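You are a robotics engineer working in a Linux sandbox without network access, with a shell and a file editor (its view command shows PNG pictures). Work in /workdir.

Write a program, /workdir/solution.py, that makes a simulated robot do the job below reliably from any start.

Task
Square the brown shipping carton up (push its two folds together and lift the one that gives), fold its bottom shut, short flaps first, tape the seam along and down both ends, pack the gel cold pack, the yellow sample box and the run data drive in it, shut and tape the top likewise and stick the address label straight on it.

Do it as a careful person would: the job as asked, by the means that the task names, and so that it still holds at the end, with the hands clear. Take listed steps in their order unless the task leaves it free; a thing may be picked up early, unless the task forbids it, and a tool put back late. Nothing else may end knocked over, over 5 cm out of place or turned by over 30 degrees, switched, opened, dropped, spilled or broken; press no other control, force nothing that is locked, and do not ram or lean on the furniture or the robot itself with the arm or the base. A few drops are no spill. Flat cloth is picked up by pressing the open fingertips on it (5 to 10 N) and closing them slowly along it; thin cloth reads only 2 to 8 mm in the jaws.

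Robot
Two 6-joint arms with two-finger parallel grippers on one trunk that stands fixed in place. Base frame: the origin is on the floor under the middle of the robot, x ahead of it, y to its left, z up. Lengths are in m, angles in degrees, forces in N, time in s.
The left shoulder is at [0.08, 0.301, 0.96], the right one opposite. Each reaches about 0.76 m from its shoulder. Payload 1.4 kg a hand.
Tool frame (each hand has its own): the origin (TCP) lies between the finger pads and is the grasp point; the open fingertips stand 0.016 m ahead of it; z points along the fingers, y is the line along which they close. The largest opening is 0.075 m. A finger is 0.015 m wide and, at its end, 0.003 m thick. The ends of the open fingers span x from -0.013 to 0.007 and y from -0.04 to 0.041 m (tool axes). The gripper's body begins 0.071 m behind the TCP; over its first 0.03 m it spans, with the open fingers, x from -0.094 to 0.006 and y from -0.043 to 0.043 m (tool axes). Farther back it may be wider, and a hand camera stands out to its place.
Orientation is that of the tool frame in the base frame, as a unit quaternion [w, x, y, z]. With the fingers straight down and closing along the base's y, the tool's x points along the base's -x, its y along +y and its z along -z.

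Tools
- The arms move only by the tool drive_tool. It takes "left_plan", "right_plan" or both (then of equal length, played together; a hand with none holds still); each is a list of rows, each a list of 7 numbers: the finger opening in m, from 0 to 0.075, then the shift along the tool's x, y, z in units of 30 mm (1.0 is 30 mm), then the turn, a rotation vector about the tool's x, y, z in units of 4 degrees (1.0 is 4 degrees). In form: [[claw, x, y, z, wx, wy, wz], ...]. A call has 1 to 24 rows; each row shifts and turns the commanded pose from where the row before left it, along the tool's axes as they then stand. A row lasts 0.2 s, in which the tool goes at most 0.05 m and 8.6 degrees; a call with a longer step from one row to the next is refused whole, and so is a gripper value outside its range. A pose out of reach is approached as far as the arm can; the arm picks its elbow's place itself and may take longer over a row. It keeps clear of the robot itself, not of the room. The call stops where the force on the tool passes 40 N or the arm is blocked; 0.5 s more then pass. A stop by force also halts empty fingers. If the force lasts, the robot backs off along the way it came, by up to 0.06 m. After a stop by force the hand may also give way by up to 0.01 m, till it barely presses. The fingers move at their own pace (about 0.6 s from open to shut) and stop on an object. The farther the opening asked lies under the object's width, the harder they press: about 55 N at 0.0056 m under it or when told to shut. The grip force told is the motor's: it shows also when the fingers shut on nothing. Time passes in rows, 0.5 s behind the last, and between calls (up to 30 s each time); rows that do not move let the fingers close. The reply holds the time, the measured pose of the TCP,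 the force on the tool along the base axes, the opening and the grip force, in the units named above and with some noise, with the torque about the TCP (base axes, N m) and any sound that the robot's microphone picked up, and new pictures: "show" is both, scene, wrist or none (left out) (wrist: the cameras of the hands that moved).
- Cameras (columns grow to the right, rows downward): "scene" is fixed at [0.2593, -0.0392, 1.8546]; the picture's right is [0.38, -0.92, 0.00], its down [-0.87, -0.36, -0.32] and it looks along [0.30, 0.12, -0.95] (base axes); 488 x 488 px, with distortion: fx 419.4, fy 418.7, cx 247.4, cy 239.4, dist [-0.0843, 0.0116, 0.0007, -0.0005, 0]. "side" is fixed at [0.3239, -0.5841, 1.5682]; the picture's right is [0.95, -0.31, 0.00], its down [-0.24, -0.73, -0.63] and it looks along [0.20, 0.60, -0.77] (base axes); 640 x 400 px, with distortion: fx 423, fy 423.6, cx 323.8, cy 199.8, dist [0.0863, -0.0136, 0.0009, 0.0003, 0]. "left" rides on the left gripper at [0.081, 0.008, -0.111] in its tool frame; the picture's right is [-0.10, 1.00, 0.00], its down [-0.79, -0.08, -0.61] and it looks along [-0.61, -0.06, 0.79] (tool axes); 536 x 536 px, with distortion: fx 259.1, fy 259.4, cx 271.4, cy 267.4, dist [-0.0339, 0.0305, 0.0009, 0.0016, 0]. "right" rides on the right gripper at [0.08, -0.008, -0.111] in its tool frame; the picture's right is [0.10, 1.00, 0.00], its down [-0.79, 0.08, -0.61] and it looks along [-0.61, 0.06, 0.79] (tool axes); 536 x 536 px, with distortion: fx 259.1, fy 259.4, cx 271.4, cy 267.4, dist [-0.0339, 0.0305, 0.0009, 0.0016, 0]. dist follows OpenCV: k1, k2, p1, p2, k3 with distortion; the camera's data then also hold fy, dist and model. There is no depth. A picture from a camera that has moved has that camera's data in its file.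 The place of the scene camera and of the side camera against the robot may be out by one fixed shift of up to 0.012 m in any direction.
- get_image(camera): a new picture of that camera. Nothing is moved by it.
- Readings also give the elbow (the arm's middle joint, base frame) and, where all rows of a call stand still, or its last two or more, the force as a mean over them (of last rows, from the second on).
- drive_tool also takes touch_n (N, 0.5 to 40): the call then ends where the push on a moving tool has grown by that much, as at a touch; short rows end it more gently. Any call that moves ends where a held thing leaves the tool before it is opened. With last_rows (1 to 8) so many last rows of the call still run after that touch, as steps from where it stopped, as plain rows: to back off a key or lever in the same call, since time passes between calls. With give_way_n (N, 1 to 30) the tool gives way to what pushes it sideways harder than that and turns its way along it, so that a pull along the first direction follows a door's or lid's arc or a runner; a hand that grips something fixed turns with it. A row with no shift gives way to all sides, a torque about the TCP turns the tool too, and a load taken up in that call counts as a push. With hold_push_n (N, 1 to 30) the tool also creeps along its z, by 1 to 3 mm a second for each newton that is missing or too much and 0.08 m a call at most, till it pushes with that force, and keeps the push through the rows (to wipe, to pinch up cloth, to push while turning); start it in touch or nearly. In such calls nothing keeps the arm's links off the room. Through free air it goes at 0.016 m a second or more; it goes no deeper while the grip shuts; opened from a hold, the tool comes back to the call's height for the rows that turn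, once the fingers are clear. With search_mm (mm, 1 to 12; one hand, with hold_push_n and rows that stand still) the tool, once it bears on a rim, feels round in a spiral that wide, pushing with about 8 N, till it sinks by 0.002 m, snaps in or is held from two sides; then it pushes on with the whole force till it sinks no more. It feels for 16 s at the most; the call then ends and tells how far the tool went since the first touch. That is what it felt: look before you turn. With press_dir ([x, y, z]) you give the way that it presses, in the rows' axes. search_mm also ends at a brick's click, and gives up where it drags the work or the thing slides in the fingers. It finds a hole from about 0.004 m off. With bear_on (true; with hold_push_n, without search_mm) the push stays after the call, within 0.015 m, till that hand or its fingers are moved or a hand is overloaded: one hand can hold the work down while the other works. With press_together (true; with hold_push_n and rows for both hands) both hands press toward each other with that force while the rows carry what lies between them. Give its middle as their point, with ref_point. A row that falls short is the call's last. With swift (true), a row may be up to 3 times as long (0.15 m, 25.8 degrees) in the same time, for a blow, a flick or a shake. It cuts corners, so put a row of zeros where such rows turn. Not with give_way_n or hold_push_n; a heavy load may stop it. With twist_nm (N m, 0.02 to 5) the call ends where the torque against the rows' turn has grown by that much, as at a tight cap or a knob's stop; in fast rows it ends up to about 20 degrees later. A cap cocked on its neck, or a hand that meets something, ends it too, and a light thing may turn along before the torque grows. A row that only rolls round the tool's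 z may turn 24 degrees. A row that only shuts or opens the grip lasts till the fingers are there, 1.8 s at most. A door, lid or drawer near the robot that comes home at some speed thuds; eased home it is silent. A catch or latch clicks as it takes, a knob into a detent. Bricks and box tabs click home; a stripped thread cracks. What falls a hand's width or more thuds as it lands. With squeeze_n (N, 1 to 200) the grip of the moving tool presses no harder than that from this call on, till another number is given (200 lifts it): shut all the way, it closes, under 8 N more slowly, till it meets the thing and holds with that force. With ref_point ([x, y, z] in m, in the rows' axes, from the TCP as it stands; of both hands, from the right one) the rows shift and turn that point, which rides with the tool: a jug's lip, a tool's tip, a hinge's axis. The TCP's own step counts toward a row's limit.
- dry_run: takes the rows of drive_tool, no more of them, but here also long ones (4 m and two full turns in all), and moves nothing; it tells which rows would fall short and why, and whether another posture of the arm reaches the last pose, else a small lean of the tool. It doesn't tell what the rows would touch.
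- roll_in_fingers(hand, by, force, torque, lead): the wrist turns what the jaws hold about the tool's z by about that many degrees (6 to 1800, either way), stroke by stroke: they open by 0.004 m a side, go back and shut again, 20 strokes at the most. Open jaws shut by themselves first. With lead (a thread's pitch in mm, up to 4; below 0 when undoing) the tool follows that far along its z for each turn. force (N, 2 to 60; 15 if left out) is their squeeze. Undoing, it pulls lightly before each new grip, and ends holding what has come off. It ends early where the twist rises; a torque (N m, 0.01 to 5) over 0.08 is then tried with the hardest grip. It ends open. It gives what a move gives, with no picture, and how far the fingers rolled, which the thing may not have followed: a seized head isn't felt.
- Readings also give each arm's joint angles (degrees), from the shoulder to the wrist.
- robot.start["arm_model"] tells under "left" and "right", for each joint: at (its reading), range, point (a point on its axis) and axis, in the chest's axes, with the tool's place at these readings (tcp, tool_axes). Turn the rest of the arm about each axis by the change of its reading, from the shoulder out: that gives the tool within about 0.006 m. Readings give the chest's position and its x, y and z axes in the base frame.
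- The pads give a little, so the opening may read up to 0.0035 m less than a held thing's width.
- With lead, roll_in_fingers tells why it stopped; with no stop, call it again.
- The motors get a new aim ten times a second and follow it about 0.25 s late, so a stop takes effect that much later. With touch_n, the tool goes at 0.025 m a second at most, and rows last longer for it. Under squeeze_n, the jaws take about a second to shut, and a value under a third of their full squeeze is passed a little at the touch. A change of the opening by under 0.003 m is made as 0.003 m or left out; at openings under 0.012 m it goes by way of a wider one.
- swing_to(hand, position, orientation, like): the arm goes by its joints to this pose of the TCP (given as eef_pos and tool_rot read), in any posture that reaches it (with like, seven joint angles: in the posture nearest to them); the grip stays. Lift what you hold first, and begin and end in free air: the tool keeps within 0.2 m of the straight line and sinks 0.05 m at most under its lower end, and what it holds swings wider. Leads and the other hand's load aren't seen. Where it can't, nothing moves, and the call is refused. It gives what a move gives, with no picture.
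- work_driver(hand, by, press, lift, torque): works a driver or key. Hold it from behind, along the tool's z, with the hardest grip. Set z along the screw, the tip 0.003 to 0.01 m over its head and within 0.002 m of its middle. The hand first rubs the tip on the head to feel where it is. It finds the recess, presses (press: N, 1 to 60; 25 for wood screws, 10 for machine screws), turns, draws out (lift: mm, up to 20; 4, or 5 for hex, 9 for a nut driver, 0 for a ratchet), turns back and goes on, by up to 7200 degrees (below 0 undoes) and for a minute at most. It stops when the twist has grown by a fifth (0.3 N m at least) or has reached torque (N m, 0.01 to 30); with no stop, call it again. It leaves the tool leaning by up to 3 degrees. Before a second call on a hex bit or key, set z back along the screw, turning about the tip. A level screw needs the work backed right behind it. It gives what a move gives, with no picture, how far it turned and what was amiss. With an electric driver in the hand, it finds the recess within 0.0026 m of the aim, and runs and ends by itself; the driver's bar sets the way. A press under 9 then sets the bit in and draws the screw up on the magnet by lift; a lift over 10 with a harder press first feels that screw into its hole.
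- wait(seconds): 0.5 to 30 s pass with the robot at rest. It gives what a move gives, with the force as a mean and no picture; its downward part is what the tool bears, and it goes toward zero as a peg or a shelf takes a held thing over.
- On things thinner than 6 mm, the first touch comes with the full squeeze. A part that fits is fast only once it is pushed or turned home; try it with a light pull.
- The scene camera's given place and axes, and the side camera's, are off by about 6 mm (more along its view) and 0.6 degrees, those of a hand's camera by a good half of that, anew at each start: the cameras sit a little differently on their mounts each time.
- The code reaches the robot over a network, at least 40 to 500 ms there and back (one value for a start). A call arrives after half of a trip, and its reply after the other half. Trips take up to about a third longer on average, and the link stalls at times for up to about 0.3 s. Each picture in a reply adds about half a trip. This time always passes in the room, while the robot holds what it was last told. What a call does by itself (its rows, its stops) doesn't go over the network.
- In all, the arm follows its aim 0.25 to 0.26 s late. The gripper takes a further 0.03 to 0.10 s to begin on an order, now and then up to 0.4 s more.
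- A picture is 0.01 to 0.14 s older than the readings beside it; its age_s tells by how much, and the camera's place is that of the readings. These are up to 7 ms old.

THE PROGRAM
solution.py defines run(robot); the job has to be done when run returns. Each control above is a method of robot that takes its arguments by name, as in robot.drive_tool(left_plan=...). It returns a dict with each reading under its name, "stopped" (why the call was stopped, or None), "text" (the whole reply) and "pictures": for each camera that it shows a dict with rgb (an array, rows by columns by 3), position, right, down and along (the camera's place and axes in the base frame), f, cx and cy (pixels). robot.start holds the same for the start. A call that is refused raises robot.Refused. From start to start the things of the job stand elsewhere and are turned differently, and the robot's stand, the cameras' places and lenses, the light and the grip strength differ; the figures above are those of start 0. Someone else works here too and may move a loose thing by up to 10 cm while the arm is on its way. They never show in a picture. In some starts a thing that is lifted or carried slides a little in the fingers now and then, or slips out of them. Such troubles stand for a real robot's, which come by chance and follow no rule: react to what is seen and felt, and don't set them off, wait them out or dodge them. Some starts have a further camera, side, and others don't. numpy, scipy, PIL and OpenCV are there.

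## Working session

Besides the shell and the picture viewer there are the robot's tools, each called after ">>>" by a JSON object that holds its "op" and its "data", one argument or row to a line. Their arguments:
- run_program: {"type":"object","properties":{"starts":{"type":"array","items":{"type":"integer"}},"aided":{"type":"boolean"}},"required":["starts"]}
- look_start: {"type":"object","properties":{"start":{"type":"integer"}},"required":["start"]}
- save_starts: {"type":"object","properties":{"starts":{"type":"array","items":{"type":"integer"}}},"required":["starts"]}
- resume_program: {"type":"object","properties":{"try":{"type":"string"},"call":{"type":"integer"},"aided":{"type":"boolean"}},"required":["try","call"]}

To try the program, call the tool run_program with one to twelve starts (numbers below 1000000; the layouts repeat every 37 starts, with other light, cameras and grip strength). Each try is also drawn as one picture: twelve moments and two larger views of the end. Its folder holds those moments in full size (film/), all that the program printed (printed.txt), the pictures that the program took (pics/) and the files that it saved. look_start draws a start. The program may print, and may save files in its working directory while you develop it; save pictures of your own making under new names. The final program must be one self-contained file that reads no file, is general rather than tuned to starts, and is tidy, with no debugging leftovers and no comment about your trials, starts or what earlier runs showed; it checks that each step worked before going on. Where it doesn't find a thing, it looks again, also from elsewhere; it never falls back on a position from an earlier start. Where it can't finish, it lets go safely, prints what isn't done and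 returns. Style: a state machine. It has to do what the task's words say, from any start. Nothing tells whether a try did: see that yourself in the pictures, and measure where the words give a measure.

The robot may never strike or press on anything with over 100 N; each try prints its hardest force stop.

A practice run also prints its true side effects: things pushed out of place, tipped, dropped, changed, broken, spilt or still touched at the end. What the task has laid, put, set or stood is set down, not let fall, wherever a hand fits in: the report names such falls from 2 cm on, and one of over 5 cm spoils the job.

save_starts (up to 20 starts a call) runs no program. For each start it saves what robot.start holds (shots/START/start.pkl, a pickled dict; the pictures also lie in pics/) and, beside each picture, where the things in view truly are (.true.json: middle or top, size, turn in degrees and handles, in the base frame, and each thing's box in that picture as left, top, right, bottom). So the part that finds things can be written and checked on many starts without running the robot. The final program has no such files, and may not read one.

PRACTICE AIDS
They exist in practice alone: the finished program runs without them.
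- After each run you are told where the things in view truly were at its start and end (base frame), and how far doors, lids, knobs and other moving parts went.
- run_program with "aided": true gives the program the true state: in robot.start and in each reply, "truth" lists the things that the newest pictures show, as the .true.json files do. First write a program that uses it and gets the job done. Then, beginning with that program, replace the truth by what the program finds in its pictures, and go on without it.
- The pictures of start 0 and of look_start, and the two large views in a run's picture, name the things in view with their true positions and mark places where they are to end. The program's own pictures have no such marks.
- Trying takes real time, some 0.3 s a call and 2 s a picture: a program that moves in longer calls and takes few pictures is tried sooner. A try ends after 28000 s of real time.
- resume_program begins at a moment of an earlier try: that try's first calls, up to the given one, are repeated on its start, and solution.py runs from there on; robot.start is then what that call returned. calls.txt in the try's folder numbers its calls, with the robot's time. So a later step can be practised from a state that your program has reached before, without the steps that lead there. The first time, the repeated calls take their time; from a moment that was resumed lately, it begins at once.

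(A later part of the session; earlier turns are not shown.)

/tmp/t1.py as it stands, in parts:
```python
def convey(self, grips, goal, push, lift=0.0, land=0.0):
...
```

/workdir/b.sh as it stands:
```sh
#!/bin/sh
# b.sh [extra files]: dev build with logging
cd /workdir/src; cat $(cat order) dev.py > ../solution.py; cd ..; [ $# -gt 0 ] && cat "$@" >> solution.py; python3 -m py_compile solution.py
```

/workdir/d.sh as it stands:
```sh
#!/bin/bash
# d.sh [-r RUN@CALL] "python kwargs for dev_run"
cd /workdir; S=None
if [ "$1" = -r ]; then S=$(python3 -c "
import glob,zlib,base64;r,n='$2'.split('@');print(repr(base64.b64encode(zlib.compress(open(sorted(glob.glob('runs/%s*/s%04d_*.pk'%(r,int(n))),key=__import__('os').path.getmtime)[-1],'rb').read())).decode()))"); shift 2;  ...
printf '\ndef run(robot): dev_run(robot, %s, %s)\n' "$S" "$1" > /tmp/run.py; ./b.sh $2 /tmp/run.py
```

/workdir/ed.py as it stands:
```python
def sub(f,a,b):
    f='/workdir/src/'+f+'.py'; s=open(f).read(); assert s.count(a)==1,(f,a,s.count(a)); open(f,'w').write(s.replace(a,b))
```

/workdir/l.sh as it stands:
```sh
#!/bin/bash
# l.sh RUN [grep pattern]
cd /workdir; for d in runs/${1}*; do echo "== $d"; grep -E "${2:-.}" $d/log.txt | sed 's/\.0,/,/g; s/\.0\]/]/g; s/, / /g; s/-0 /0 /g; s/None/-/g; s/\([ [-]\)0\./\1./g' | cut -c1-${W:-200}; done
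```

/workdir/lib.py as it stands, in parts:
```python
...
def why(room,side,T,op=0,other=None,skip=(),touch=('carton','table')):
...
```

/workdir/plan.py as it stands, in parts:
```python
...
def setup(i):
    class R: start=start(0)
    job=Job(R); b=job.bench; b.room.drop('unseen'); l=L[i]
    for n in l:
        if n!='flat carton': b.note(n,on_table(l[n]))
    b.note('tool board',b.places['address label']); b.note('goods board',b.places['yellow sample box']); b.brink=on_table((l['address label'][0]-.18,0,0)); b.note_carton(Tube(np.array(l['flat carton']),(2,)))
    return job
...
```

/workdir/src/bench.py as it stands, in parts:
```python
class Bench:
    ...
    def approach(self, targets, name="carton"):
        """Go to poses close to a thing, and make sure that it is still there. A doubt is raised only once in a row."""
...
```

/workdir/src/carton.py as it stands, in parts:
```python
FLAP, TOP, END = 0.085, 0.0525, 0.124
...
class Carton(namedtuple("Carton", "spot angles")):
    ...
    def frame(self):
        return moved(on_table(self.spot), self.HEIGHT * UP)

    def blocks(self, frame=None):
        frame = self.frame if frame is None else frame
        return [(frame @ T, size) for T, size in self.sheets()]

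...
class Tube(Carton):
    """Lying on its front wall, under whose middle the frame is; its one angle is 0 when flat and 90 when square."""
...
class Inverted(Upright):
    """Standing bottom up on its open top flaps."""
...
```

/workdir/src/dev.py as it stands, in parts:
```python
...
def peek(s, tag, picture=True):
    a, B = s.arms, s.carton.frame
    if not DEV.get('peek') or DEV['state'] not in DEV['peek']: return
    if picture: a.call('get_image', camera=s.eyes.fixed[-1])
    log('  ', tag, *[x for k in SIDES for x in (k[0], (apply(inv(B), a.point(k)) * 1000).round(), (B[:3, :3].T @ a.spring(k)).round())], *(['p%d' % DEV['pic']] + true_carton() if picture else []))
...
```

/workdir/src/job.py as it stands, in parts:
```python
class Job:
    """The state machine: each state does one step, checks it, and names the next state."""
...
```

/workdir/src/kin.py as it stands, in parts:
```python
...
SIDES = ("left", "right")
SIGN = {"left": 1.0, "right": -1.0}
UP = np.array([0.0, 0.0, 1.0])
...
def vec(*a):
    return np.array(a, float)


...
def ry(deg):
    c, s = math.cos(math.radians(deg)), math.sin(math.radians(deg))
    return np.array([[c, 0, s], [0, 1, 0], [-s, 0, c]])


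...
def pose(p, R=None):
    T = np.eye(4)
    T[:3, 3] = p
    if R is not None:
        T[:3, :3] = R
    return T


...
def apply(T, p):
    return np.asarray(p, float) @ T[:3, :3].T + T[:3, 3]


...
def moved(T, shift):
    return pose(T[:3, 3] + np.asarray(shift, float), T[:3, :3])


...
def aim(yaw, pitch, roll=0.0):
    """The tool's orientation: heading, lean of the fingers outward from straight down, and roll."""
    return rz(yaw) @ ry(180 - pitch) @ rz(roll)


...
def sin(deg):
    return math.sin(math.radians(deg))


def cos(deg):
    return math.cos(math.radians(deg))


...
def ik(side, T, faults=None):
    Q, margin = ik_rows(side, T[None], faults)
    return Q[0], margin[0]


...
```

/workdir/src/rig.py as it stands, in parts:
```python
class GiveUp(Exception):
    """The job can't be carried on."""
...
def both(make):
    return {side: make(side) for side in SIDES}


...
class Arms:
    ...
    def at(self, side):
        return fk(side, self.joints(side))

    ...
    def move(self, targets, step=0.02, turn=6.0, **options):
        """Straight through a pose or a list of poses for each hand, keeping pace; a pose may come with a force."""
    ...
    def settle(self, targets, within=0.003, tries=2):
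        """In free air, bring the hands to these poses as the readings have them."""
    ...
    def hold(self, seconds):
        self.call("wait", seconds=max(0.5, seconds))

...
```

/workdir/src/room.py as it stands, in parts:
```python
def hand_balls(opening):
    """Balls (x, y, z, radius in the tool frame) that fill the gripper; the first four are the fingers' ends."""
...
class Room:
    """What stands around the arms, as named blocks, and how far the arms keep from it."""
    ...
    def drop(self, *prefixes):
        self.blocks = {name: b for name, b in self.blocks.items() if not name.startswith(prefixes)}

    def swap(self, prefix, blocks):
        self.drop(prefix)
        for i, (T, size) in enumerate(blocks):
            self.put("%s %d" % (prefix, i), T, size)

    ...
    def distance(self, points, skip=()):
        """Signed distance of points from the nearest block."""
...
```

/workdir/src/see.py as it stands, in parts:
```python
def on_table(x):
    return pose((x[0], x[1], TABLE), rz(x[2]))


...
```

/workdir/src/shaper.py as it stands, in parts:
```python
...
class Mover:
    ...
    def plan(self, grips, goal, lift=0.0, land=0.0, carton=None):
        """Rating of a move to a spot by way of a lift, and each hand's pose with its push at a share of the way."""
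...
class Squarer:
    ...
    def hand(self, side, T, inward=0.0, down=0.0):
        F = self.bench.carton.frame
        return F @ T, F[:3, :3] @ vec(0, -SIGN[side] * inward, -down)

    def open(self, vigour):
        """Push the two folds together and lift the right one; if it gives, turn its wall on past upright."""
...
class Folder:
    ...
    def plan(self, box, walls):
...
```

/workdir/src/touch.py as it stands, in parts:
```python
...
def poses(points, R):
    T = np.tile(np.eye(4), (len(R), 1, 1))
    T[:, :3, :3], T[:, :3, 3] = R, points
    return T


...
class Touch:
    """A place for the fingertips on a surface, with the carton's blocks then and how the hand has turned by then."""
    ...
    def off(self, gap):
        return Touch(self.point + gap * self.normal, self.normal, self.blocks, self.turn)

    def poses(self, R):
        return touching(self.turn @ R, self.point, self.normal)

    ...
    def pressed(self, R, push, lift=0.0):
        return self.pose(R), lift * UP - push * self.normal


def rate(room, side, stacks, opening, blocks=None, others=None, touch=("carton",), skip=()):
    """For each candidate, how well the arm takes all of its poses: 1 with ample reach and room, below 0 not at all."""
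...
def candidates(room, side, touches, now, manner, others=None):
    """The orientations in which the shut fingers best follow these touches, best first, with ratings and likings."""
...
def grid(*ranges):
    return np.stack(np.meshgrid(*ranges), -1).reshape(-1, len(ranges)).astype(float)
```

```bash
cd /workdir && python3 - <<'E'
from ed import sub
sub('shaper','''        if lift:
            arms.move(both(lambda side: hand(side, 1, land - 0.004, push)), 0.008)
        self.bench.peek('landed') #D
        arms.move(both(lambda side: [hand(side, 1, land), hand(side, 1, land, gap=0.03)]), 0.008)
''','''        low = land + (0.012 if land else 0.3 * lift)
        arms.move(both(lambda side: hand(side, 1, low, push)), 0.008)
        self.bench.peek('landed') #D
        arms.move(both(lambda side: hand(side, 1, low, gap=0.004)), 0.004)
        arms.move(both(lambda side: hand(side, 1, low, gap=0.03)), 0.008)
''')
sub('shaper','''"""With a height to land at, the carton is given time to swing round the fingertips."""''','''"""With a height to land at, the carton is given time to swing round the fingertips. It is let slip the last
        millimetres: pressed on the table, it would slide between them under the full squeeze and go askew."""''')
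sub('shaper','self.convey(grips, goal, 6, lift, land)','self.convey(grips, goal, 5.5, lift, land)')
E
cat old/x2.py; cat old/e21.py; ./d.sh -r 060_start4@138 "peek=('stand_up','long_flaps','tape','turn_over')"
```

```text
TABLE = 0.74
def pick(g, name, side='left'):
    t = g.T[name]; c = np.array(t['centre']); size = t['size']; g.room.drop(name)
    opts = np.array([(p, tl, r) for p in range(-60, 61, 10) for tl in (0, 5, -5, 10, -10, 15, -15) for r in (0, 180)], float)
    R = np.array([rz(t['yaw']) @ rx(tl) @ aim(0, p, r) for p, tl, r in opts])
    low = (np.array([(x, y, 0.016) for x in (-0.013, 0.007) for y in (-0.04, 0.04)]) @ R.transpose(0, 2, 1))[..., 2].min(1)
    P = np.tile(c, (len(R), 1)); P[:, 2] = np.maximum(c[2] + 0.004, c[2] - size[2] / 2 + 0.004 - low)
    v = rate(g.room, side, [poses(P + 0.02 * UP, R), poses(P + 0.07 * UP, R)], 0.075, None, [g.balls(other_side(side))] * 2)
    i = np.argmax(np.minimum(v, 0.4) * 3 - np.abs(opts[:, 0]) / 80 - np.abs(opts[:, 1]) / 20 + 0.02 * np.einsum('nij,ij->n', R, g.told[side][:3, :3])); T = pose(P[i], R[i]); log('pick', name, opts[i], float(v[i]))
    g.room.put(name, pose(c, rz(t['yaw'])), size); g.claw[side] = 0.075
    g.go({side: moved(T, 0.07 * UP)}); g.settle({side: moved(T, 0.05 * UP)}); g.pic(side); g.move({side: T}, step=0.012); g.room.drop(name)
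    g.grip(side, 0, squeeze_n=12); g.hold(0.5); log('width', g.width(side), g.reply[side + '_finger_force'])
    I = inv(T) @ pose(c, rz(t['yaw']) @ rx(opts[i, 1]))
    g.carry(side, [(*apply(I, (x, 0, 0)), 0.03) for x in (-0.035, 0, 0.035)], 1.0); g.move({side: moved(T, 0.07 * UP)}, step=0.012); g.pic(side); log('up', g.width(side), g.T[name]['centre'], g.T[name]['tilt'], g.at(side)[:3, 3])
    return I, P[i, 2] - (c[2] - size[2] / 2)
def place(g, name, B, I, height, across, floor, side='left'):
    opts = np.array([(h, p, tl, p2, tl2) for h in (90, -90) for p in range(-15, 16, 5) for tl in range(-12, 13, 4) for p2 in range(-30, 31, 15) for tl2 in (-15, 0, 15)], float)
    ori = lambda h, p, tl: B[:3, :3] @ rz(h) @ rx(tl) @ aim(0, p)
    end = vec(*apply(B, (across, 0, 0))[:2], TABLE + 0.007 + floor + height); top = vec(*apply(B, (across / 2, 0, 0))[:2], TABLE + 0.25)
    S = [poses(end + (top - end) * t, np.array([ori(h, p + p2 * t * t, tl + tl2 * t * t) for h, p, tl, p2, tl2 in opts])) for t in (1, 0.75, 0.5, 0.25, 0)]
    room = Room(); room.swap('carton', carton_blocks(B, legs=0)); v = rate(room, side, S, 0.066, None, [g.balls(other_side(side))] * 5, touch=())
    level = np.degrees(np.arccos(np.clip((S[-1] @ I)[:, 2, 2], -1, 1))); i = np.argmax(np.minimum(v, 0.6) - level / 60 - np.abs(opts[:, 3:]).sum(1) / 500); log('place', opts[i], float(v[i]), level[i])
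    def show(tag): g.pic(side, 'scene'); t = g.T[name]; log(tag, '#%d' % g.n, apply(inv(B), t['centre']), t['tilt'], t['foot_top_z'], apply(inv(B), g.at(side)[:3, 3]), g.spring(side)[0].round(), g.width(side), apply(inv(B), g.T['inside']['top']))
    g.room.swap('carton', carton_blocks(B, legs=0)); g.go({side: S[0][i]}); g.settle({side: S[0][i]}); show('over')
    g.move({side: [s[i] for s in S[1:4]]}, step=0.015); show('in')
    g.move({side: [S[4][i], (S[4][i], -2 * UP)]}, step=0.008); show('down')
    g.carry(side); g.move({side: g.at(side)}); g.grip(side, 0.068, squeeze_n=200); show('open')
    g.move({side: [s[i] for s in S[3::-1]]}); show('out')
def fold(g, B, K, rest, start, end, legs, limit=16):
    def bl(a):
        fl = [rest] * 4
        for k in SIDES: fl[K[k]] = a
        return carton_blocks(B, fl, legs)
    P = lambda k, a: on_flap(B, K[k], a, np.interp(a, [0, 30, 90, 130], [0.064, 0.062, 0.058, 0.05]), 0, bl(a), 0.3 * min(a, 120))
    R = g.att(both(lambda k: [P(k, start).off(0.025)] + [P(k, a) for a in np.linspace(start, min(end, 125), 3)]))
    g.room.swap('carton', bl(start)); g.claw = both(lambda k: 0.0)
    g.go(both(lambda k: P(k, start).off(0.025).pose(R[k]))); g.settle(both(lambda k: P(k, start).off(0.012).pose(R[k])))
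    for a in range(start + 15, end + 1, 15):
        for i in range(3):
            e = g.push(both(lambda k: P(k, a).pose(R[k])), both(lambda k: -P(k, a).normal), 0, limit)
            g.pic('scene'); log(a, *[x for k in SIDES for x in (e[k], (B[:3, :3].T @ g.spring(k)[0]).round())], [g.T[n + (' bottom' if legs else ' top') + ' flap']['now'] for n in ('left', 'right', 'front', 'back')], apply(inv(B), g.T['inside']['top'])[:2])
            if max(e.values()) < 0.008: break
    g.pic('side')
    g.move(both(lambda k: [P(k, a).off(0.005).pose(R[k]) for a in np.linspace(end, 0.55 * end, 4)] + [P(k, 0.55 * end).off(0.035).pose(R[k])])); g.pic('scene', 'side'); g.box('free')

def pinch(h,dip,flip): return pose((-0.047,-0.028*np.clip(h/50,-1,1),0),aim(h,90-dip,90*flip))
def run(robot):
    g = Rig(robot); g.furnish(); B = g.B(); g.room.swap('carton', carton_blocks(B, [90] * 4))
    def show(tag):
        g.pic('right', 'scene'); t = g.T['address label']; log(tag, '#%d' % g.n, t['centre'], t['yaw'], t['tilt'], t['size'], t.get('foot_top_z'), g.at('right')[:3, 3], g.width('right'), g.spring('right')[0].round())
    t = g.T['address label']; L = pose(t['centre'], rz(t['yaw'] + 90)); G = pinch(-75, 22, -1); P = L @ G; back = -unit(P[:3, 2] * vec(1, 1, 0))
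    g.claw['right'] = 0.045; g.go(dict(right=moved(P, 0.05 * back))); g.settle(dict(right=moved(P, 0.04 * back))); show('pre')
    g.settle(dict(right=P)); show('in'); g.mark('pinch'); g.grip('right', 0, squeeze_n=30); g.hold(0.5); show('shut')
    for d, z in ((0.02, 0.01), (0.06, 0.02), (0.1, 0.04)):
        g.move(dict(right=moved(P, -d * L[:3, 0] + z * UP)), step=0.008); show(d)
    g.mark('held')
    for turn in (90, -90):
        Q = B @ pose((-0.045, 0, TOP), rz(turn)) @ G
        if ik('right', Q)[1] > 0: break
    g.go(dict(right=moved(Q, (0, 0, 0.08)))); show('over'); g.pic('side')
    for z in (0.045, 0.03, 0.015, 0.008):
        g.move(dict(right=moved(Q, (0, 0, z))), step=0.008); show(z)
    g.grip('right', 0.015); show('open'); back = -unit(Q[:3, 2] * vec(1, 1, 0))
    for d in (0.015, 0.035, 0.07):
        g.move(dict(right=moved(Q, 0.014 * UP + d * back)), step=0.008); show(d)
    g.pic('side'); g.box()
```

>>> {"op": "resume_program", "data": {
  "try": "060_start4",
  "call": 138,
  "aided": true
}}

```text
start 4: the program ran to its end; ended at 485 s after 112 calls; force stops 0; side effects: none; picture: runs/063_start4/film.png
truly, at the start (base frame, m): brown shipping carton middle [0.413, 0.067, 0.742], turned -55.0 degrees; gel cold pack middle [0.467, 0.517, 0.757], turned -168.0 degrees; brown shipping carton inside top [0.376, 0.041, 0.828], turned -55.0 degrees; yellow sample box middle [0.476, 0.425, 0.765], turned -171.0 degrees; run data drive middle [0.485, 0.333, 0.754], turned -175.0 degrees; address label middle [0.399, -0.475, 0.821], turned -84.0 degrees; brown shipping carton front bottom flap middle [0.336, 0.013, 0.742], turned to 0.0 degrees (shut 90.0, open 0.0); brown shipping carton left bottom flap middle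 [0.319, 0.044, 0.749], turned to 0.0 degrees (shut 90.0, open 0.0); brown shipping carton back bottom flap middle [0.434, -0.126, 0.752], turned to 0.0 degrees (shut 90.0, open 0.0); outgoing goods board middle [0.476, 0.425, 0.742], turned -174.0 degrees; brown shipping carton left top flap middle [0.466, 0.148, 0.749], turned to 0.0 degrees (shut 90.0, open 0.0); brown shipping carton left wall middle [0.392, 0.096, 0.749], turned to 2.0 degrees (shut 90.0, open 0.0); brown shipping carton front top flap middle [0.489, 0.121, 0.742], turned to 0.0 degrees (shut 90.0, open 0.0); brown shipping carton back wall middle [0.511, -0.072, 0.752], turned to 178.0 degrees (shut 90.0, open 0.0); blue tape gun middle [0.427, -0.317, 0.774], turned 16.0 degrees; brown shipping carton back top flap middle [0.587, -0.018, 0.752], turned to 0.0 degrees (shut 90.0, open 0.0)
truly, at the end (base frame, m): brown shipping carton middle [0.497, -0.036, 0.911], turned -55.0 degrees; gel cold pack middle [0.467, 0.517, 0.757], turned -168.0 degrees; yellow sample box middle [0.476, 0.425, 0.765], turned -171.0 degrees; run data drive middle [0.485, 0.333, 0.754], turned -175.0 degrees; address label middle [0.399, -0.475, 0.821], turned -84.0 degrees; brown shipping carton front top flap middle [0.419, -0.089, 0.91], turned to 1.0 degrees (shut 90.0, open 0.0); brown shipping carton left wall middle [0.439, 0.048, 0.826], turned to 76.1 degrees (shut 90.0, open 0.0); brown shipping carton left top flap middle [0.365, -0.004, 0.826], turned to 0.4 degrees (shut 90.0, open 0.0); brown shipping carton left bottom flap middle [0.513, 0.098, 0.826], turned to 0.5 degrees (shut 90.0, open 0.0); brown shipping carton front bottom flap middle [0.574, 0.017, 0.91], turned to 0.8 degrees (shut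 90.0, open 0.0); brown shipping carton right top flap middle [0.503, -0.204, 0.827], turned to 0.0 degrees (shut 90.0, open 0.0); blue tape gun middle [0.427, -0.317, 0.774], turned 16.0 degrees; brown shipping carton back top flap middle [0.442, -0.123, 0.742], turned to 0.3 degrees (shut 90.0, open 0.0); brown shipping carton right wall middle [0.577, -0.153, 0.826], turned to 76.1 degrees (shut 90.0, open 0.0)
truly, parts that move: brown shipping carton front bottom flap turns from 90 (shut) to 0 (open) degrees: 0 at the start, 0 to 0.8 on the way, 0.8 at the end; brown shipping carton left bottom flap turns from 90 (shut) to 0 (open) degrees: 0 at the start, 0 to 0.5 on the way, 0.5 at the end; brown shipping carton back bottom flap turns from 90 (shut) to 0 (open) degrees: 0 at the start, 0 to 1 on the way, 0.4 at the end; brown shipping carton left top flap turns from 90 (shut) to 0 (open) degrees: 0 at the start, 0 to 0.4 on the way, 0.4 at the end; brown shipping carton left wall turns from 90 (shut) to 0 (open) degrees: 2 at the start, 2 to 91.4 on the way, 76.1 at the end; brown shipping carton front top flap turns from 90 (shut) to 0 (open) degrees: 0 at the start, 0 to 1 on the way, 1 at the end; brown shipping carton back wall turns from 90 (shut) to 0 (open) degrees: 178 at the start, 88.6 to 178 on the way, 103.9 at the end; brown shipping carton back top flap turns from 90 (shut) to 0 (open) degrees: 0 at the start, 0 to 2.6 on the way, 0.3 at the end
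```

```bash
cd /workdir; ./l.sh 063; grep -n "STATE\|SEE" runs/060_start4/log.txt | tail -12 | cut -c1-200
```

```text
== runs/063_start4
STATE stand_up #138 sim 261 real 0 cpu 0
station [.48 -.02 15] 1.0
rating move the carton 1.0
glance carton p76 .9 .908
   conveyed l [-36 115 214] [1 -3 -1] r [-24 -109 220] [1 2 -0] p77 in [.468 .017 .94 32] tilt 121 wall 60
   landed l [-33 113 189] [0 -2 -0] r [-23 -108 191] [0 2 -0] p78 in [.474 .025 .924 36] tilt 121 wall 56
SEE p82 Tube [.495 -.018 30.698] [106] .95 | in [.51 .045 .822 31] tilt 180 wall - t [0 0 0 1]
STATE square #160 sim 305 real 100 cpu 2
STATE stand_up #160 sim 305 real 100 cpu 2
station [.48 0 20] 1.0
rating move the carton 1.0
glance carton p86 .89 .917
   conveyed l [-14 158 216] [0 1 1] r [-53 -50 216] [0 0 -0] p87 in [.51 .045 .822 31] tilt 180 wall 76 b [0 0 0 1] t [0 0 1 1]
   landed l [-12 157 190] [0 0 0] r [-52 -50 186] [1 0 -0] p88 in [.51 .045 .822 31] tilt 180 wall 76 b [0 0 0 1] t [0 0 1 1]
SEE p92 Tube [.5 -.034 31.626] [104] .96 | in [.51 .045 .822 31] tilt 180 wall - t [0 0 1 1]
STATE square #181 sim 345 real 171 cpu 3
STATE stand_up #181 sim 345 real 171 cpu 3
station [.49 -.01 20] .908
rating move the carton 1.0
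glance carton p96 .886 .9
   conveyed l [5 163 219] [0 -1 -1] r [-42 -48 220] [0 0 0] p97 in [.51 .045 .822 31] tilt 180 wall 76 b [0 0 0 1] t [0 0 1 1]
   landed l [6 162 191] [0 -2 -1] r [-42 -48 191] [0 0 0] p98 in [.51 .045 .822 31] tilt 180 wall 76 b [0 0 0 1] t [0 0 1 1]
SEE p102 Tube [.511 -.05 32.294] [104] .93 | in [.51 .045 .822 31] tilt 180 wall - t [0 0 1 1]
STATE square #204 sim 389 real 257 cpu 5
STATE stand_up #204 sim 389 real 257 cpu 5
station [.48 -.02 20] .861
rating move the carton 1.0
glance carton p106 .873 .895
   conveyed l [-6 178 219] [0 -1 -0] r [-62 -30 218] [0 0 -0] p107 in [.51 .045 .822 31] tilt 180 wall 77 b [0 0 1 -] t [0 0 1 0]
   landed l [-6 178 191] [0 -1 -0] r [-61 -30 188] [0 0 -0] p108 in [.51 .045 .822 31] tilt 180 wall 77 b [0 0 1 -] t [0 0 1 0]
SEE p112 Tube [.518 -.066 33.557] [103] .92 | in [.51 .045 .822 31] tilt 180 wall - b [0 - 1 -] t [0 0 1 0]
STATE square #227 sim 431 real 342 cpu 7
STATE stand_up #227 sim 431 real 342 cpu 7
station [.48 -.07 20] .446
rating move the carton .446
glance carton p116 .895 .914
   conveyed l [-43 146 232] [1 -2 -1] r [-92 -47 211] [-1 0 1] p117 in [.51 .045 .822 31] tilt 180 wall 76 b [0 0 1 0] t [0 0 1 0]
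   landed l [-42 146 198] [1 -2 -1] r [-92 -48 181] [0 0 0] p118 in [.51 .045 .822 31] tilt 180 wall 76 b [0 0 1 -] t [0 0 1 0]
SEE p122 Tube [.52 -.07 34.332] [104] .93 | in [.51 .045 .822 31] tilt 180 wall - b [0 - 1 -] t [0 0 1 0]
STATE square #250 sim 482 real 444 cpu 14
!! END Traceback (most recent call last):
  File "solution.py" line 1923 in dev_run
    state = job.step(state)
  File "solution.py" line 1846 in step
    raise GiveUp("the step %s didn't succeed" % state)
<run_path>.GiveUp: the step square didn't succeed
END square #250 real 444
41:STATE square #110 sim 203 real 346 cpu 8
46:SEE p63 Tube [0.474, -0.036, 7.431] [38.0] 0.89 | front [0.474, -0.037, 8.0] wall 36
47:STATE square #120 sim 218 real 377 cpu 9
51:SEE p72 Tube [0.476, -0.02, 12.858] [92.0] 0.93 | front [0.477, -0.021, 13.0] wall 91
52:STATE square #138 sim 258 real 471 cpu 10
53:STATE stand_up #138 sim 258 real 471 cpu 10
57:SEE p80 Inverted [0.488, -0.018, 15.643] [-2.0, 4.0, -7.0, 6.0] 0.37 | in [0.445, 0.008, 0.921, 35.0] tilt 90 wall 65 b [2, 2, 0, 0]
58:SEE p80 Inverted [0.469, -0.057, 35.759] [-0.0, -8.0, 9.0, 7.0] 0.42 | in [0.445, 0.008, 0.921, 35.0] tilt 90 wall 65 b [2, 2, 0, 0]
59:SEE p84 Inverted [0.488, -0.019, 15.536] [-2.0, 1.0, -7.0, 7.0] 0.39 | in [0.445, 0.008, 0.921, 35.0] tilt 90 wall 65 b [2, 2, 0, 0]
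60:SEE p84 Inverted [0.469, -0.058, 35.401] [-1.0, -9.0, 8.0, 11.0] 0.43 | in [0.445, 0.008, 0.921, 35.0] tilt 90 wall 65 b [2, 2, 0, 0]
61:SEE p88 Inverted [0.488, -0.019, 15.517] [-2.0, 4.0, -13.0, 7.0] 0.32 | in [0.445, 0.008, 0.921, 35.0] tilt 90 wall 65 b [2, 2, 0, 0]
62:SEE p88 Inverted [0.47, -0.058, 35.151] [-1.0, -9.0, 8.0, 9.0] 0.45 | in [0.445, 0.008, 0.921, 35.0] tilt 90 wall 65 b [2, 2, 0, 0]
```

```bash
cd /workdir; sed -n 1,60p src/kin.py | grep -n "STIFF\|STICT\|Q_LOW\|Q_HIGH\|^TIP\|^def " ; grep -n "^def \|^[A-Z_]* *=" src/kin.py | cut -c1-170; cat plan.py | head -40
```

```text
11:Q_LOW = np.array([-148.0, -88.0, 2.0, -88.0, 2.0, -118.0])
12:Q_HIGH = np.array([173.0, 118.0, 175.0, 88.0, 178.0, 118.0])
13:STIFFNESS = np.array([80.0, 80.0, 80.0, 10.0, 10.0, 10.0])
14:STICTION = np.array([0.22, 0.6, 0.5, 0.55, 0.3, 0.3])
15:TIP = np.array([0.0, 0.0, 0.016])
24:def vec(*a):
28:def unit(v):
33:def rot(axis, deg):
37:def rx(deg):
42:def ry(deg):
47:def rz(deg):
52:def rotvec(R):
56:def from_rotvec(v):
60:def angle_of(R):
8:SIDES = ("left", "right")
9:SIGN = {"left": 1.0, "right": -1.0}
10:UP = np.array([0.0, 0.0, 1.0])
11:Q_LOW = np.array([-148.0, -88.0, 2.0, -88.0, 2.0, -118.0])
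12:Q_HIGH = np.array([173.0, 118.0, 175.0, 88.0, 178.0, 118.0])
13:STIFFNESS = np.array([80.0, 80.0, 80.0, 10.0, 10.0, 10.0])
14:STICTION = np.array([0.22, 0.6, 0.5, 0.55, 0.3, 0.3])
15:TIP = np.array([0.0, 0.0, 0.016])
16:WRIST_TO_TCP = np.array([0.044, 0.0, 0.1663])
17:TABLE = 0.74
20:FAULTS = {side: np.zeros(12) for side in SIDES}
21:AS_READ = np.zeros(12)
24:def vec(*a):
28:def unit(v):
33:def rot(axis, deg):
37:def rx(deg):
42:def ry(deg):
47:def rz(deg):
52:def rotvec(R):
56:def from_rotvec(v):
60:def angle_of(R):
64:def wrap(deg, period=360.0):
68:def pose(p, R=None):
76:def inv(T):
80:def apply(T, p):
84:def axes(z, x):
91:def moved(T, shift):
95:def nudge(x):
99:def tip_at(p, R):
104:def aim(yaw, pitch, roll=0.0):
109:def heading(v):
113:def sin(deg):
117:def cos(deg):
121:def blend(A, B, t):
126:def spins(axis, deg):
135:def footing(side, faults):
140:def arm_points(side, Q, faults=None):
156:def fk(side, q, faults=None):
160:def ik_rows(side, T, faults=None):
182:def ik(side, T, faults=None):
187:def jacobian(side, q):
"""offline: all plans for a layout"""
exec(open('/workdir/lib.py').read())
import sys,time
from multiprocessing import Pool
L=pickle.load(open('/workdir/layouts.pkl','rb')); L[22]['leaflet']=vec(.565,.21,8); L[33]['leaflet']=vec(.625,.13,0); L[34]['leaflet']=vec(.62,.1,4)
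def setup(i):
    class R: start=start(0)
    job=Job(R); b=job.bench; b.room.drop('unseen'); l=L[i]
    for n in l:
        if n!='flat carton': b.note(n,on_table(l[n]))
    b.note('tool board',b.places['address label']); b.note('goods board',b.places['yellow sample box']); b.brink=on_table((l['address label'][0]-.18,0,0)); b.note_carton(Tube(np.array(l['flat carton']),(2,)))
    return job
def one(i):
    global log
    o=[]; job=setup(i); b=job.bench; t0=time.time(); f=lambda x:'%.2f %.2f %d'%tuple(x)
    def log(*a):
        if a[0] in('station','park'): o.append('%s(%s)=%.1f'%(a[0][0],f(a[1]),a[2]))
        if a[0]=='flat to': o.append('F(%s)=%.1f'%(f(a[2]-a[1]),a[3]))
    def convey(grips,goal,push,lift=0,land=0): o.append('%s%.1f'%('S' if abs(grips['left'][1][1])>.5 else 'L' if abs(grips['left'][1][0])>.5 else 'D',job.mover.plan(grips,goal,lift,land)[0]))
    def fold(w,e): b.note_carton(job.folder.folded(b.carton,w,e*.585)); o.append('|'); return e
    job.mover.convey=convey; b.see_carton=lambda *g:b.carton; job.folder.fold=fold
    job.squarer.make_room(); b.note_carton(job.squarer.opened(b.carton.spot)._replace(angles=(90,))); job.stand_up(); job.short_flaps(); job.long_flaps()
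    o.append('g%.1f'%job.gun.ratings(b.places['tape gun'][None],NATURAL).max()); job.gun.find_park(); b.note('tape gun',job.gun.park); b.note_carton(b.carton._replace(angles=(90,)*4))
    job.turn_over(); job.short_flaps(); job.long_flaps()
    return '%d '%i+' '.join(o).replace('0.','.').replace('1.0','1')+' %ds'%(time.time()-t0)
if __name__=='__main__':
    with Pool(2) as p:
        for r in p.imap(one,[int(a) for a in sys.argv[1:]] or range(37)): print(r,flush=True)
```

```bash
cd /workdir && sed -n 99,108p src/kin.py; cat > /tmp/k1.py <<'E'
exec(open('/workdir/plan.py').read().split('def one')[0])
job=setup(1); room=job.bench.room
for here,goal in (((.476,-.02,13),(.46,0,15)),((.45,.08,0),(.44,.05,10)),((.42,.05,0),(.40,.05,10)),((.52,.05,0),(.48,.05,10))):
  tube=Tube(vec(*here),(90,)); box=Inverted(vec(*goal),(0,)*4)
  for side in SIDES:
    for roll in (0,180):
      for h in (.04,.086):
        P=np.arange(20,100,10)
        A=np.array([tube.frame@pose((-.123,SIGN[side]*.122,h),aim(0,p,roll)) for p in P]); A0=A@pose((0,0,-.045))
        bl=[b for i,b in enumerate(tube.blocks()) if i%2==0]
        a=rate(room,side,[A,A0],.035,[bl]*2,touch=())
        E=np.arange(-50,50,10)
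        B=np.array([box.frame@pose((h-.086,SIGN[side]*.122,.13),aim(0,p,roll)) for p in E]); b=rate(room,side,[B],.035,skip=('carton',))
        print(here,side[0],roll,h,'start',P[a>.3],'end',E[b>.3])
E
python3 /tmp/k1.py
```

```text
def tip_at(p, R):
    """The tool pose that has the ends of the fingers at p."""
    return pose(np.asarray(p, float) - R @ TIP, R)


def aim(yaw, pitch, roll=0.0):
    """The tool's orientation: heading, lean of the fingers outward from straight down, and roll."""
    return rz(yaw) @ ry(180 - pitch) @ rz(roll)


(0.476, -0.02, 13) l 0 0.04 start [] end [10 20 30 40]
(0.476, -0.02, 13) l 0 0.086 start [] end [20 30 40]
(0.476, -0.02, 13) l 180 0.04 start [] end []
(0.476, -0.02, 13) l 180 0.086 start [20 30] end []
(0.476, -0.02, 13) r 0 0.04 start [] end [20 30 40]
(0.476, -0.02, 13) r 0 0.086 start [] end [20 30 40]
(0.476, -0.02, 13) r 180 0.04 start [] end []
(0.476, -0.02, 13) r 180 0.086 start [] end []
(0.45, 0.08, 0) l 0 0.04 start [] end [10 20 30 40]
(0.45, 0.08, 0) l 0 0.086 start [] end [10 20 30 40]
(0.45, 0.08, 0) l 180 0.04 start [] end []
(0.45, 0.08, 0) l 180 0.086 start [] end []
(0.45, 0.08, 0) r 0 0.04 start [] end [20 30 40]
(0.45, 0.08, 0) r 0 0.086 start [] end [20 30 40]
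(0.45, 0.08, 0) r 180 0.04 start [] end []
(0.45, 0.08, 0) r 180 0.086 start [] end []
(0.42, 0.05, 0) l 0 0.04 start [] end [10 20 30 40]
(0.42, 0.05, 0) l 0 0.086 start [] end [10 20 30 40]
(0.42, 0.05, 0) l 180 0.04 start [] end []
(0.42, 0.05, 0) l 180 0.086 start [] end []
(0.42, 0.05, 0) r 0 0.04 start [] end [10 20 30 40]
(0.42, 0.05, 0) r 0 0.086 start [] end [20 30 40]
(0.42, 0.05, 0) r 180 0.04 start [] end []
(0.42, 0.05, 0) r 180 0.086 start [] end []
(0.52, 0.05, 0) l 0 0.04 start [] end [10 20 30 40]
(0.52, 0.05, 0) l 0 0.086 start [70] end [20 30 40]
(0.52, 0.05, 0) l 180 0.04 start [] end []
(0.52, 0.05, 0) l 180 0.086 start [] end []
(0.52, 0.05, 0) r 0 0.04 start [] end [20 30 40]
(0.52, 0.05, 0) r 0 0.086 start [70] end [30 40]
(0.52, 0.05, 0) r 180 0.04 start [] end []
(0.52, 0.05, 0) r 180 0.086 start [] end []
```

```bash
cd /workdir && cat > /tmp/k1.py <<'E'
exec(open('/workdir/plan.py').read().split('def one')[0])
job=setup(1); room=job.bench.room; room.drop('carton')
for here,goal in (((.476,-.02,13),(.46,0,15)),((.45,.08,0),(.44,.05,10)),((.42,.05,0),(.40,.05,10)),((.42,.1,15),(.40,.05,10)),((.52,.05,0),(.48,.05,10))):
  tube=Tube(vec(*here),(90,)); box=Inverted(vec(*goal),(0,)*4)
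  for side in SIDES:
    O=grid((-.06,-.03,0,.03,.06),range(0,61,10),(90,80,70),(90,-90))
    G=np.array([pose((-.13,y,.174),aim(-SIGN[side]*yaw,p,r)) for y,yaw,p,r in O])
    A=tube.frame@G; A0=tube.frame@pose((-.035,0,0))@G
    a=rate(room,side,[A,A0],.03,touch=())
    B=box.frame@pose((0,0,0),ry(90))@pose((0,0,-.088))@G
    b=rate(room,side,[B,pose(.035*UP)@B],.03)
    R=Room(); R.blocks={}; R.swap('c',tube.blocks()); H=hand_balls(0)[8:]
    c=np.array([(R.distance(apply(T,H[:,:3]))-H[:,3]).min() for T in A])/.01
    for p in (90,80,70):
      v=np.minimum(np.minimum(a,b),c)-9*(O[:,2]!=p); i=v.argmax()
      print(here,side[0],O[i],a[i].round(2),b[i].round(2),c[i].round(2),ik(side,A0[i])[0].round(),ik(side,B[i])[0].round())
E
python3 /tmp/k1.py
```

```text
(0.476, -0.02, 13) l [ 0. 50. 90. 90.] -2.38 -2.07 -0.73 [ 72.  40. 144. -94. 125. -90.] [ 22.  44.  47.  54.  52. -41.]
(0.476, -0.02, 13) l [ 0.03 60.   80.   90.  ] 0.58 0.33 2.44 [ 66.  24. 156. -79. 109. -87.] [ 15.  44.  50.  56.  34. -50.]
(0.476, -0.02, 13) l [  0.03  60.    70.   -90.  ] 1.0 0.08 -0.25 [ 47.  10. 156. -56.  90.  90.] [ 10.  57.  44.  76.  28. 105.]
(0.476, -0.02, 13) r [ 0.06 60.   90.   90.  ] -2.91 -2.8 -1.66 [  29.   39.  153. -102.   46.   90.] [ 23.  73.  14.  80.  31. 106.]
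(0.476, -0.02, 13) r [ 0.06 60.   80.   90.  ] 0.98 -8.23 -2.59 [ 29.  24. 153. -73.  47.  81.] [23. 74. 14. 98. 30. 89.]
(0.476, -0.02, 13) r [ 0.06 60.   70.   90.  ] 1.0 -11.34 -1.61 [ 30.  12. 150. -46.  50.  72.] [ 23.  76.  14. 115.  31.  72.]
(0.45, 0.08, 0) l [ -0.06  60.    90.   -90.  ] -3.85 -3.11 -1.66 [  32.   41.  165. -116.   62.   90.] [ 16.  36.  82.  24.  39. 135.]
(0.45, 0.08, 0) l [  0.06  60.    80.   -90.  ] 0.11 0.63 0.91 [ -1.  12. 173. -75.  30.  72.] [ 1. 44. 65. 71. 30. 95.]
(0.45, 0.08, 0) l [ -0.03  60.    70.   -90.  ] 0.62 -3.12 -1.61 [ 27.   0. 166. -53.  59.  77.] [11. 72. 14. 97. 28. 98.]
(0.45, 0.08, 0) r [ 0.06 60.   90.   90.  ] -2.13 -1.12 -1.66 [ 57.  41. 139. -90.  87.  90.] [ 28.  73.  14.  65.  35. 124.]
(0.45, 0.08, 0) r [ 0. 60. 80. 90.] 0.75 -6.27 -2.59 [ 50.  26. 151. -77.  80.  88.] [22. 73. 14. 93. 30. 96.]
(0.45, 0.08, 0) r [-0.03 60.   70.   90.  ] 1.0 -9.47 -0.25 [ 46.  12. 153. -54.  77.  85.] [ 19.  76.  14. 115.  31.  74.]
(0.42, 0.05, 0) l [-0.06 40.   90.   90.  ] -3.35 -2.52 0.6 [  81.   39.  159. -108.  131.  -90.] [ 28.  44.  42.  67.  59. -45.]
(0.42, 0.05, 0) l [-0.06 60.   80.   90.  ] -2.08 1.0 -0.47 [ 68.  20. 169. -89.  98. -89.] [ 21.  39.  59.  51.  35. -48.]
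(0.42, 0.05, 0) l [ -0.06  60.    70.   -90.  ] 0.74 0.73 -1.61 [ 45.   4. 164. -57.  76.  85.] [ 16.  50.  56.  69.  28. 107.]
(0.42, 0.05, 0) r [ 0.06 60.   90.   90.  ] -2.66 -2.58 -1.66 [ 58.  39. 149. -98.  88.  90.] [ 30.  51.  56.  42.  36. 127.]
(0.42, 0.05, 0) r [ 0. 60. 80. 90.] 0.32 -3.73 -2.59 [ 51.  23. 161. -83.  81.  88.] [ 23.  72.  14.  91.  30. 100.]
(0.42, 0.05, 0) r [-0.03 60.   70.   90.  ] 0.84 -6.95 -0.25 [ 46.   5. 162. -57.  77.  85.] [ 20.  74.  14. 114.  30.  76.]
(0.42, 0.1, 15) l [-0.06 40.   90.   90.  ] -2.84 -2.52 0.6 [  80.   39.  152. -100.  145.  -90.] [ 28.  44.  42.  67.  59. -45.]
(0.42, 0.1, 15) l [-0.06 60.   80.   90.  ] 0.27 1.0 -0.47 [ 72.  21. 164. -84. 117. -85.] [ 21.  39.  59.  51.  35. -48.]
(0.42, 0.1, 15) l [ -0.06  60.    70.   -90.  ] 0.62 0.73 -1.61 [ 49.   2. 166. -58.  94.  91.] [ 16.  50.  56.  69.  28. 107.]
(0.42, 0.1, 15) r [ 0.06 60.   90.   90.  ] -2.41 -2.58 -1.66 [ 53.  40. 144. -94.  68.  90.] [ 30.  51.  56.  42.  36. 127.]
(0.42, 0.1, 15) r [ 0. 60. 80. 90.] 0.83 -3.73 -2.59 [ 43.  25. 152. -75.  59.  84.] [ 23.  72.  14.  91.  30. 100.]
(0.42, 0.1, 15) r [-0.03 60.   70.   90.  ] 1.0 -6.95 -0.25 [ 38.  11. 152. -49.  56.  76.] [ 20.  74.  14. 114.  30.  76.]
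(0.52, 0.05, 0) l [ -0.03  60.    90.   -90.  ] -2.82 -2.72 -1.66 [  25.   39.  151. -100.   55.   90.] [ 12.  44.  69.  35.  37. 129.]
(0.52, 0.05, 0) l [  0.03  60.    80.   -90.  ] 0.95 -2.11 -0.54 [ 13.  22. 156. -74.  44.  79.] [  4.  58.  41.  76.  30. 102.]
(0.52, 0.05, 0) l [  0.06  60.    70.   -90.  ] 1.0 -5.33 1.05 [  7.   8. 153. -40.  42.  66.] [  1.  74.  14. 113.  30.  78.]
(0.52, 0.05, 0) r [ 0. 60. 90. 90.] -2.35 -3.38 -2.09 [ 36.  40. 143. -93.  66.  90.] [ 21.  73.  14.  75.  32. 111.]
(0.52, 0.05, 0) r [ 0.03 60.   80.   90.  ] 1.0 -8.8 -2.59 [ 41.  31. 139. -69.  71.  87.] [23. 74. 14. 89. 30. 99.]
(0.52, 0.05, 0) r [-0.03 60.   70.   90.  ] 1.0 -12.01 -0.25 [ 33.  17. 144. -49.  64.  80.] [ 18.  77.  14. 116.  32.  71.]
```

```bash
cd /workdir && cat > /tmp/k1.py <<'E'
exec(open('/workdir/plan.py').read().split('def one')[0])
job=setup(1); room=job.bench.room; room.drop('carton')
for here,goal in (((.476,-.02,13),(.46,0,15)),((.45,.08,0),(.44,.05,10)),((.42,.05,0),(.40,.05,10)),((.42,.1,15),(.40,.05,10)),((.52,.05,0),(.48,.05,10))):
  tube=Tube(vec(*here),(90,)); box=Inverted(vec(*goal),(0,)*4)
  def F(t): return moved(on_table(tube.spot+t*(box.spot-tube.spot)),(0.088*cos(90*t)+.1355*sin(90*t))*UP)@pose((0,0,0),ry(90*t))@pose((0,0,-.088))
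  for side in SIDES:
    O=grid(range(0,360,10),range(-60,61,10))
    R=np.array([ry(f)@aim(-90*SIGN[side],90,90)@ry(l) for f,l in O])
    n=vec(0,SIGN[side],0)
    T=[Touch(apply(F(t),n*END+.088*UP),F(t)[:3,:3]@n,tube.blocks(F(t)),F(t)[:3,:3]) for t in (0,.5,1)]
    T=[T[0].off(.025),*T,T[-1].off(.025)]
    v=rate(room,side,[t.poses(R) for t in T],.075,[t.blocks for t in T])
    i=np.argsort(-v+(np.abs(R[:,2,1])<.6)*9)[:5]
    print(here,side[0],[(*O[j].astype(int).tolist(),round(float(v[j]),1)) for j in i],why(room,side,T[0].pose(R[i[0]]),.075))
E
python3 /tmp/k1.py
```

```text
(0.476, -0.02, 13) l [(40, 30, 1.0), (50, 30, 0.8), (50, 20, 0.7), (40, 20, 0.7), (30, 40, 0.4)] (array([ 13.,  32., 153., -70.,  52., -69.]), 18, [(0.044, 'run data drive 0', 'cam'), (0.052, 'goods board 0', 'cam')])
(0.476, -0.02, 13) r [(0, -50, -1.4), (10, -60, -1.6), (0, -30, -1.7), (180, 30, -5.6), (10, -50, -5.7)] (array([ -6.,  64., 118., -92.,  31.,  90.]), -4, [(-0.021, 'address label 0', 'wrist'), (-0.017, 'tape gun 1', 'fin')])
(0.45, 0.08, 0) l [(20, 30, 0.8), (210, -40, 0.6), (200, -40, 0.5), (30, 30, 0.5), (190, -30, 0.4)] (array([ -14.,   40.,  146.,  -61.,   17., -106.]), 12, [(0.034, 'run data drive 0', 'fb'), (0.042, 'goods board 0', 'fb')])
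(0.45, 0.08, 0) r [(20, -30, 0.2), (20, -40, 0.1), (20, -20, -4.3), (10, -20, -4.5), (0, -10, -5.0)] (array([  8.,  54., 130., -78.,  38.,  94.]), 10, [(0.016, 'tape gun 1', 'body'), (0.018, 'tape gun 0', 'wrist')])
(0.42, 0.05, 0) l [(30, 30, 1.0), (210, -40, 1.0), (200, -30, 0.8), (220, -30, 0.8), (210, -30, 0.8)] (array([  -9.,   32.,  152.,  -54.,   23., -101.]), 17, [(0.036, 'run data drive 0', 'cam'), (0.049, 'yellow sample box 0', 'cam')])
(0.42, 0.05, 0) r [(20, -30, 0.3), (30, -30, 0.1), (30, -20, 0.1), (20, -40, 0.0), (20, -20, -4.1)] (array([  3.,  53., 138., -82.,  33.,  92.]), 6, [(0.011, 'tape gun 0', 'wrist'), (0.022, 'tool board 0', 'fb')])
(0.42, 0.1, 15) l [(210, -30, 1.0), (220, -30, 0.9), (220, -40, 0.6), (220, -20, 0.6), (210, -40, 0.6)] (array([-25.,  43., 150., -60.,  22.,  76.]), 20, [(0.025, 'yellow sample box 0', 'body'), (0.027, 'goods board 0', 'fb')])
(0.42, 0.1, 15) r [(200, 40, 0.4), (20, -50, 0.2), (10, -50, 0.1), (20, -40, 0.0), (200, 50, -3.3)] (array([ 20.,  44., 140., -76.,  45., -88.]), 12, [(0.01, 'tape gun 1', 'cam'), (0.05, 'tape gun 0', 'cam')])
(0.52, 0.05, 0) l [(200, -40, 1.0), (20, 30, 1.0), (190, -30, 1.0), (200, -30, 1.0), (210, -30, 0.9)] (array([-10.,  53., 119., -56.,  30.,  83.]), 28, [(0.03, 'run data drive 0', 'body'), (0.032, 'table', 'fb')])
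(0.52, 0.05, 0) r [(10, -50, -1.0), (10, -60, -1.0), (350, -10, -1.1), (190, 30, -1.1), (350, -20, -1.1)] (array([  7.,  56., 127., -85.,  57.,  92.]), 3, [(-0.019, 'tape gun 1', 'fb'), (0.014, 'tape gun 0', 'body')])
```

```bash
cd /workdir && cat > /tmp/t1.py <<'E'
def stand_up(self):
    arms, bench = self.arms, self.bench; room = bench.room; tube = bench.carton; box = Inverted(vec(.47, -.01, 15), (0,) * 4); pk = bench.peek
    def F(t, up=0): return moved(on_table(tube.spot + t * (box.spot - tube.spot)), (up + 0.088 * cos(90 * t) + .1355 * sin(90 * t)) * UP) @ pose((0, 0, 0), ry(90 * t)) @ pose((0, 0, -.088))
    def touch(side, t, up=0):
        n = vec(0, SIGN[side], 0); A = F(t, up)
        return Touch(apply(A, n * END + .088 * UP), A[:3, :3] @ n, tube.blocks(A), A[:3, :3] if side == 'left' else np.eye(3))
    R = {'left': ry(40) @ aim(-90, 90, 90) @ ry(30)}
    R['right'] = candidates(room, 'right', [touch('right', 0).off(.025), touch('right', 0), touch('right', .6, .02), touch('right', 1).off(.025)], arms.at('right')[:3, :3], cornered)[0][0]
    hand = lambda side, t, up, push=0, gap=0: touch(side, t, up).off(gap).pressed(R[side], push, 0.6 * (up > 0))
    arms.claw = dict(left=0.075, right=0.0); push = 8
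    bench.approach(both(lambda side: hand(side, 0, 0, gap=0.03)[0]))
    arms.settle(both(lambda side: hand(side, 0, 0, gap=0.014)[0])); pk('gap', False)
    arms.move(both(lambda side: [hand(side, 0, 0), hand(side, 0, 0, push)]), 0.008); pk('press')
    for ts in ((0.05, .15, .3), (.45, .6), (.8, 1)):
        arms.move(both(lambda side: [hand(side, t, .02, push) for t in ts]), 0.012, 6); pk(ts[-1])
    for i in range(2): arms.hold(1); pk('hold')
    arms.move(both(lambda side: hand(side, 1, 0.002, push)), 0.008); pk('down')
    arms.move(both(lambda side: hand(side, 1, 0.002, gap=0.03)), 0.008); pk('off')
    raise GiveUp('x')
Job.stand_up = stand_up
E
./d.sh -r 060_start4@138 "peek=('stand_up',)" /tmp/t1.py
```

```text
(no output)
```

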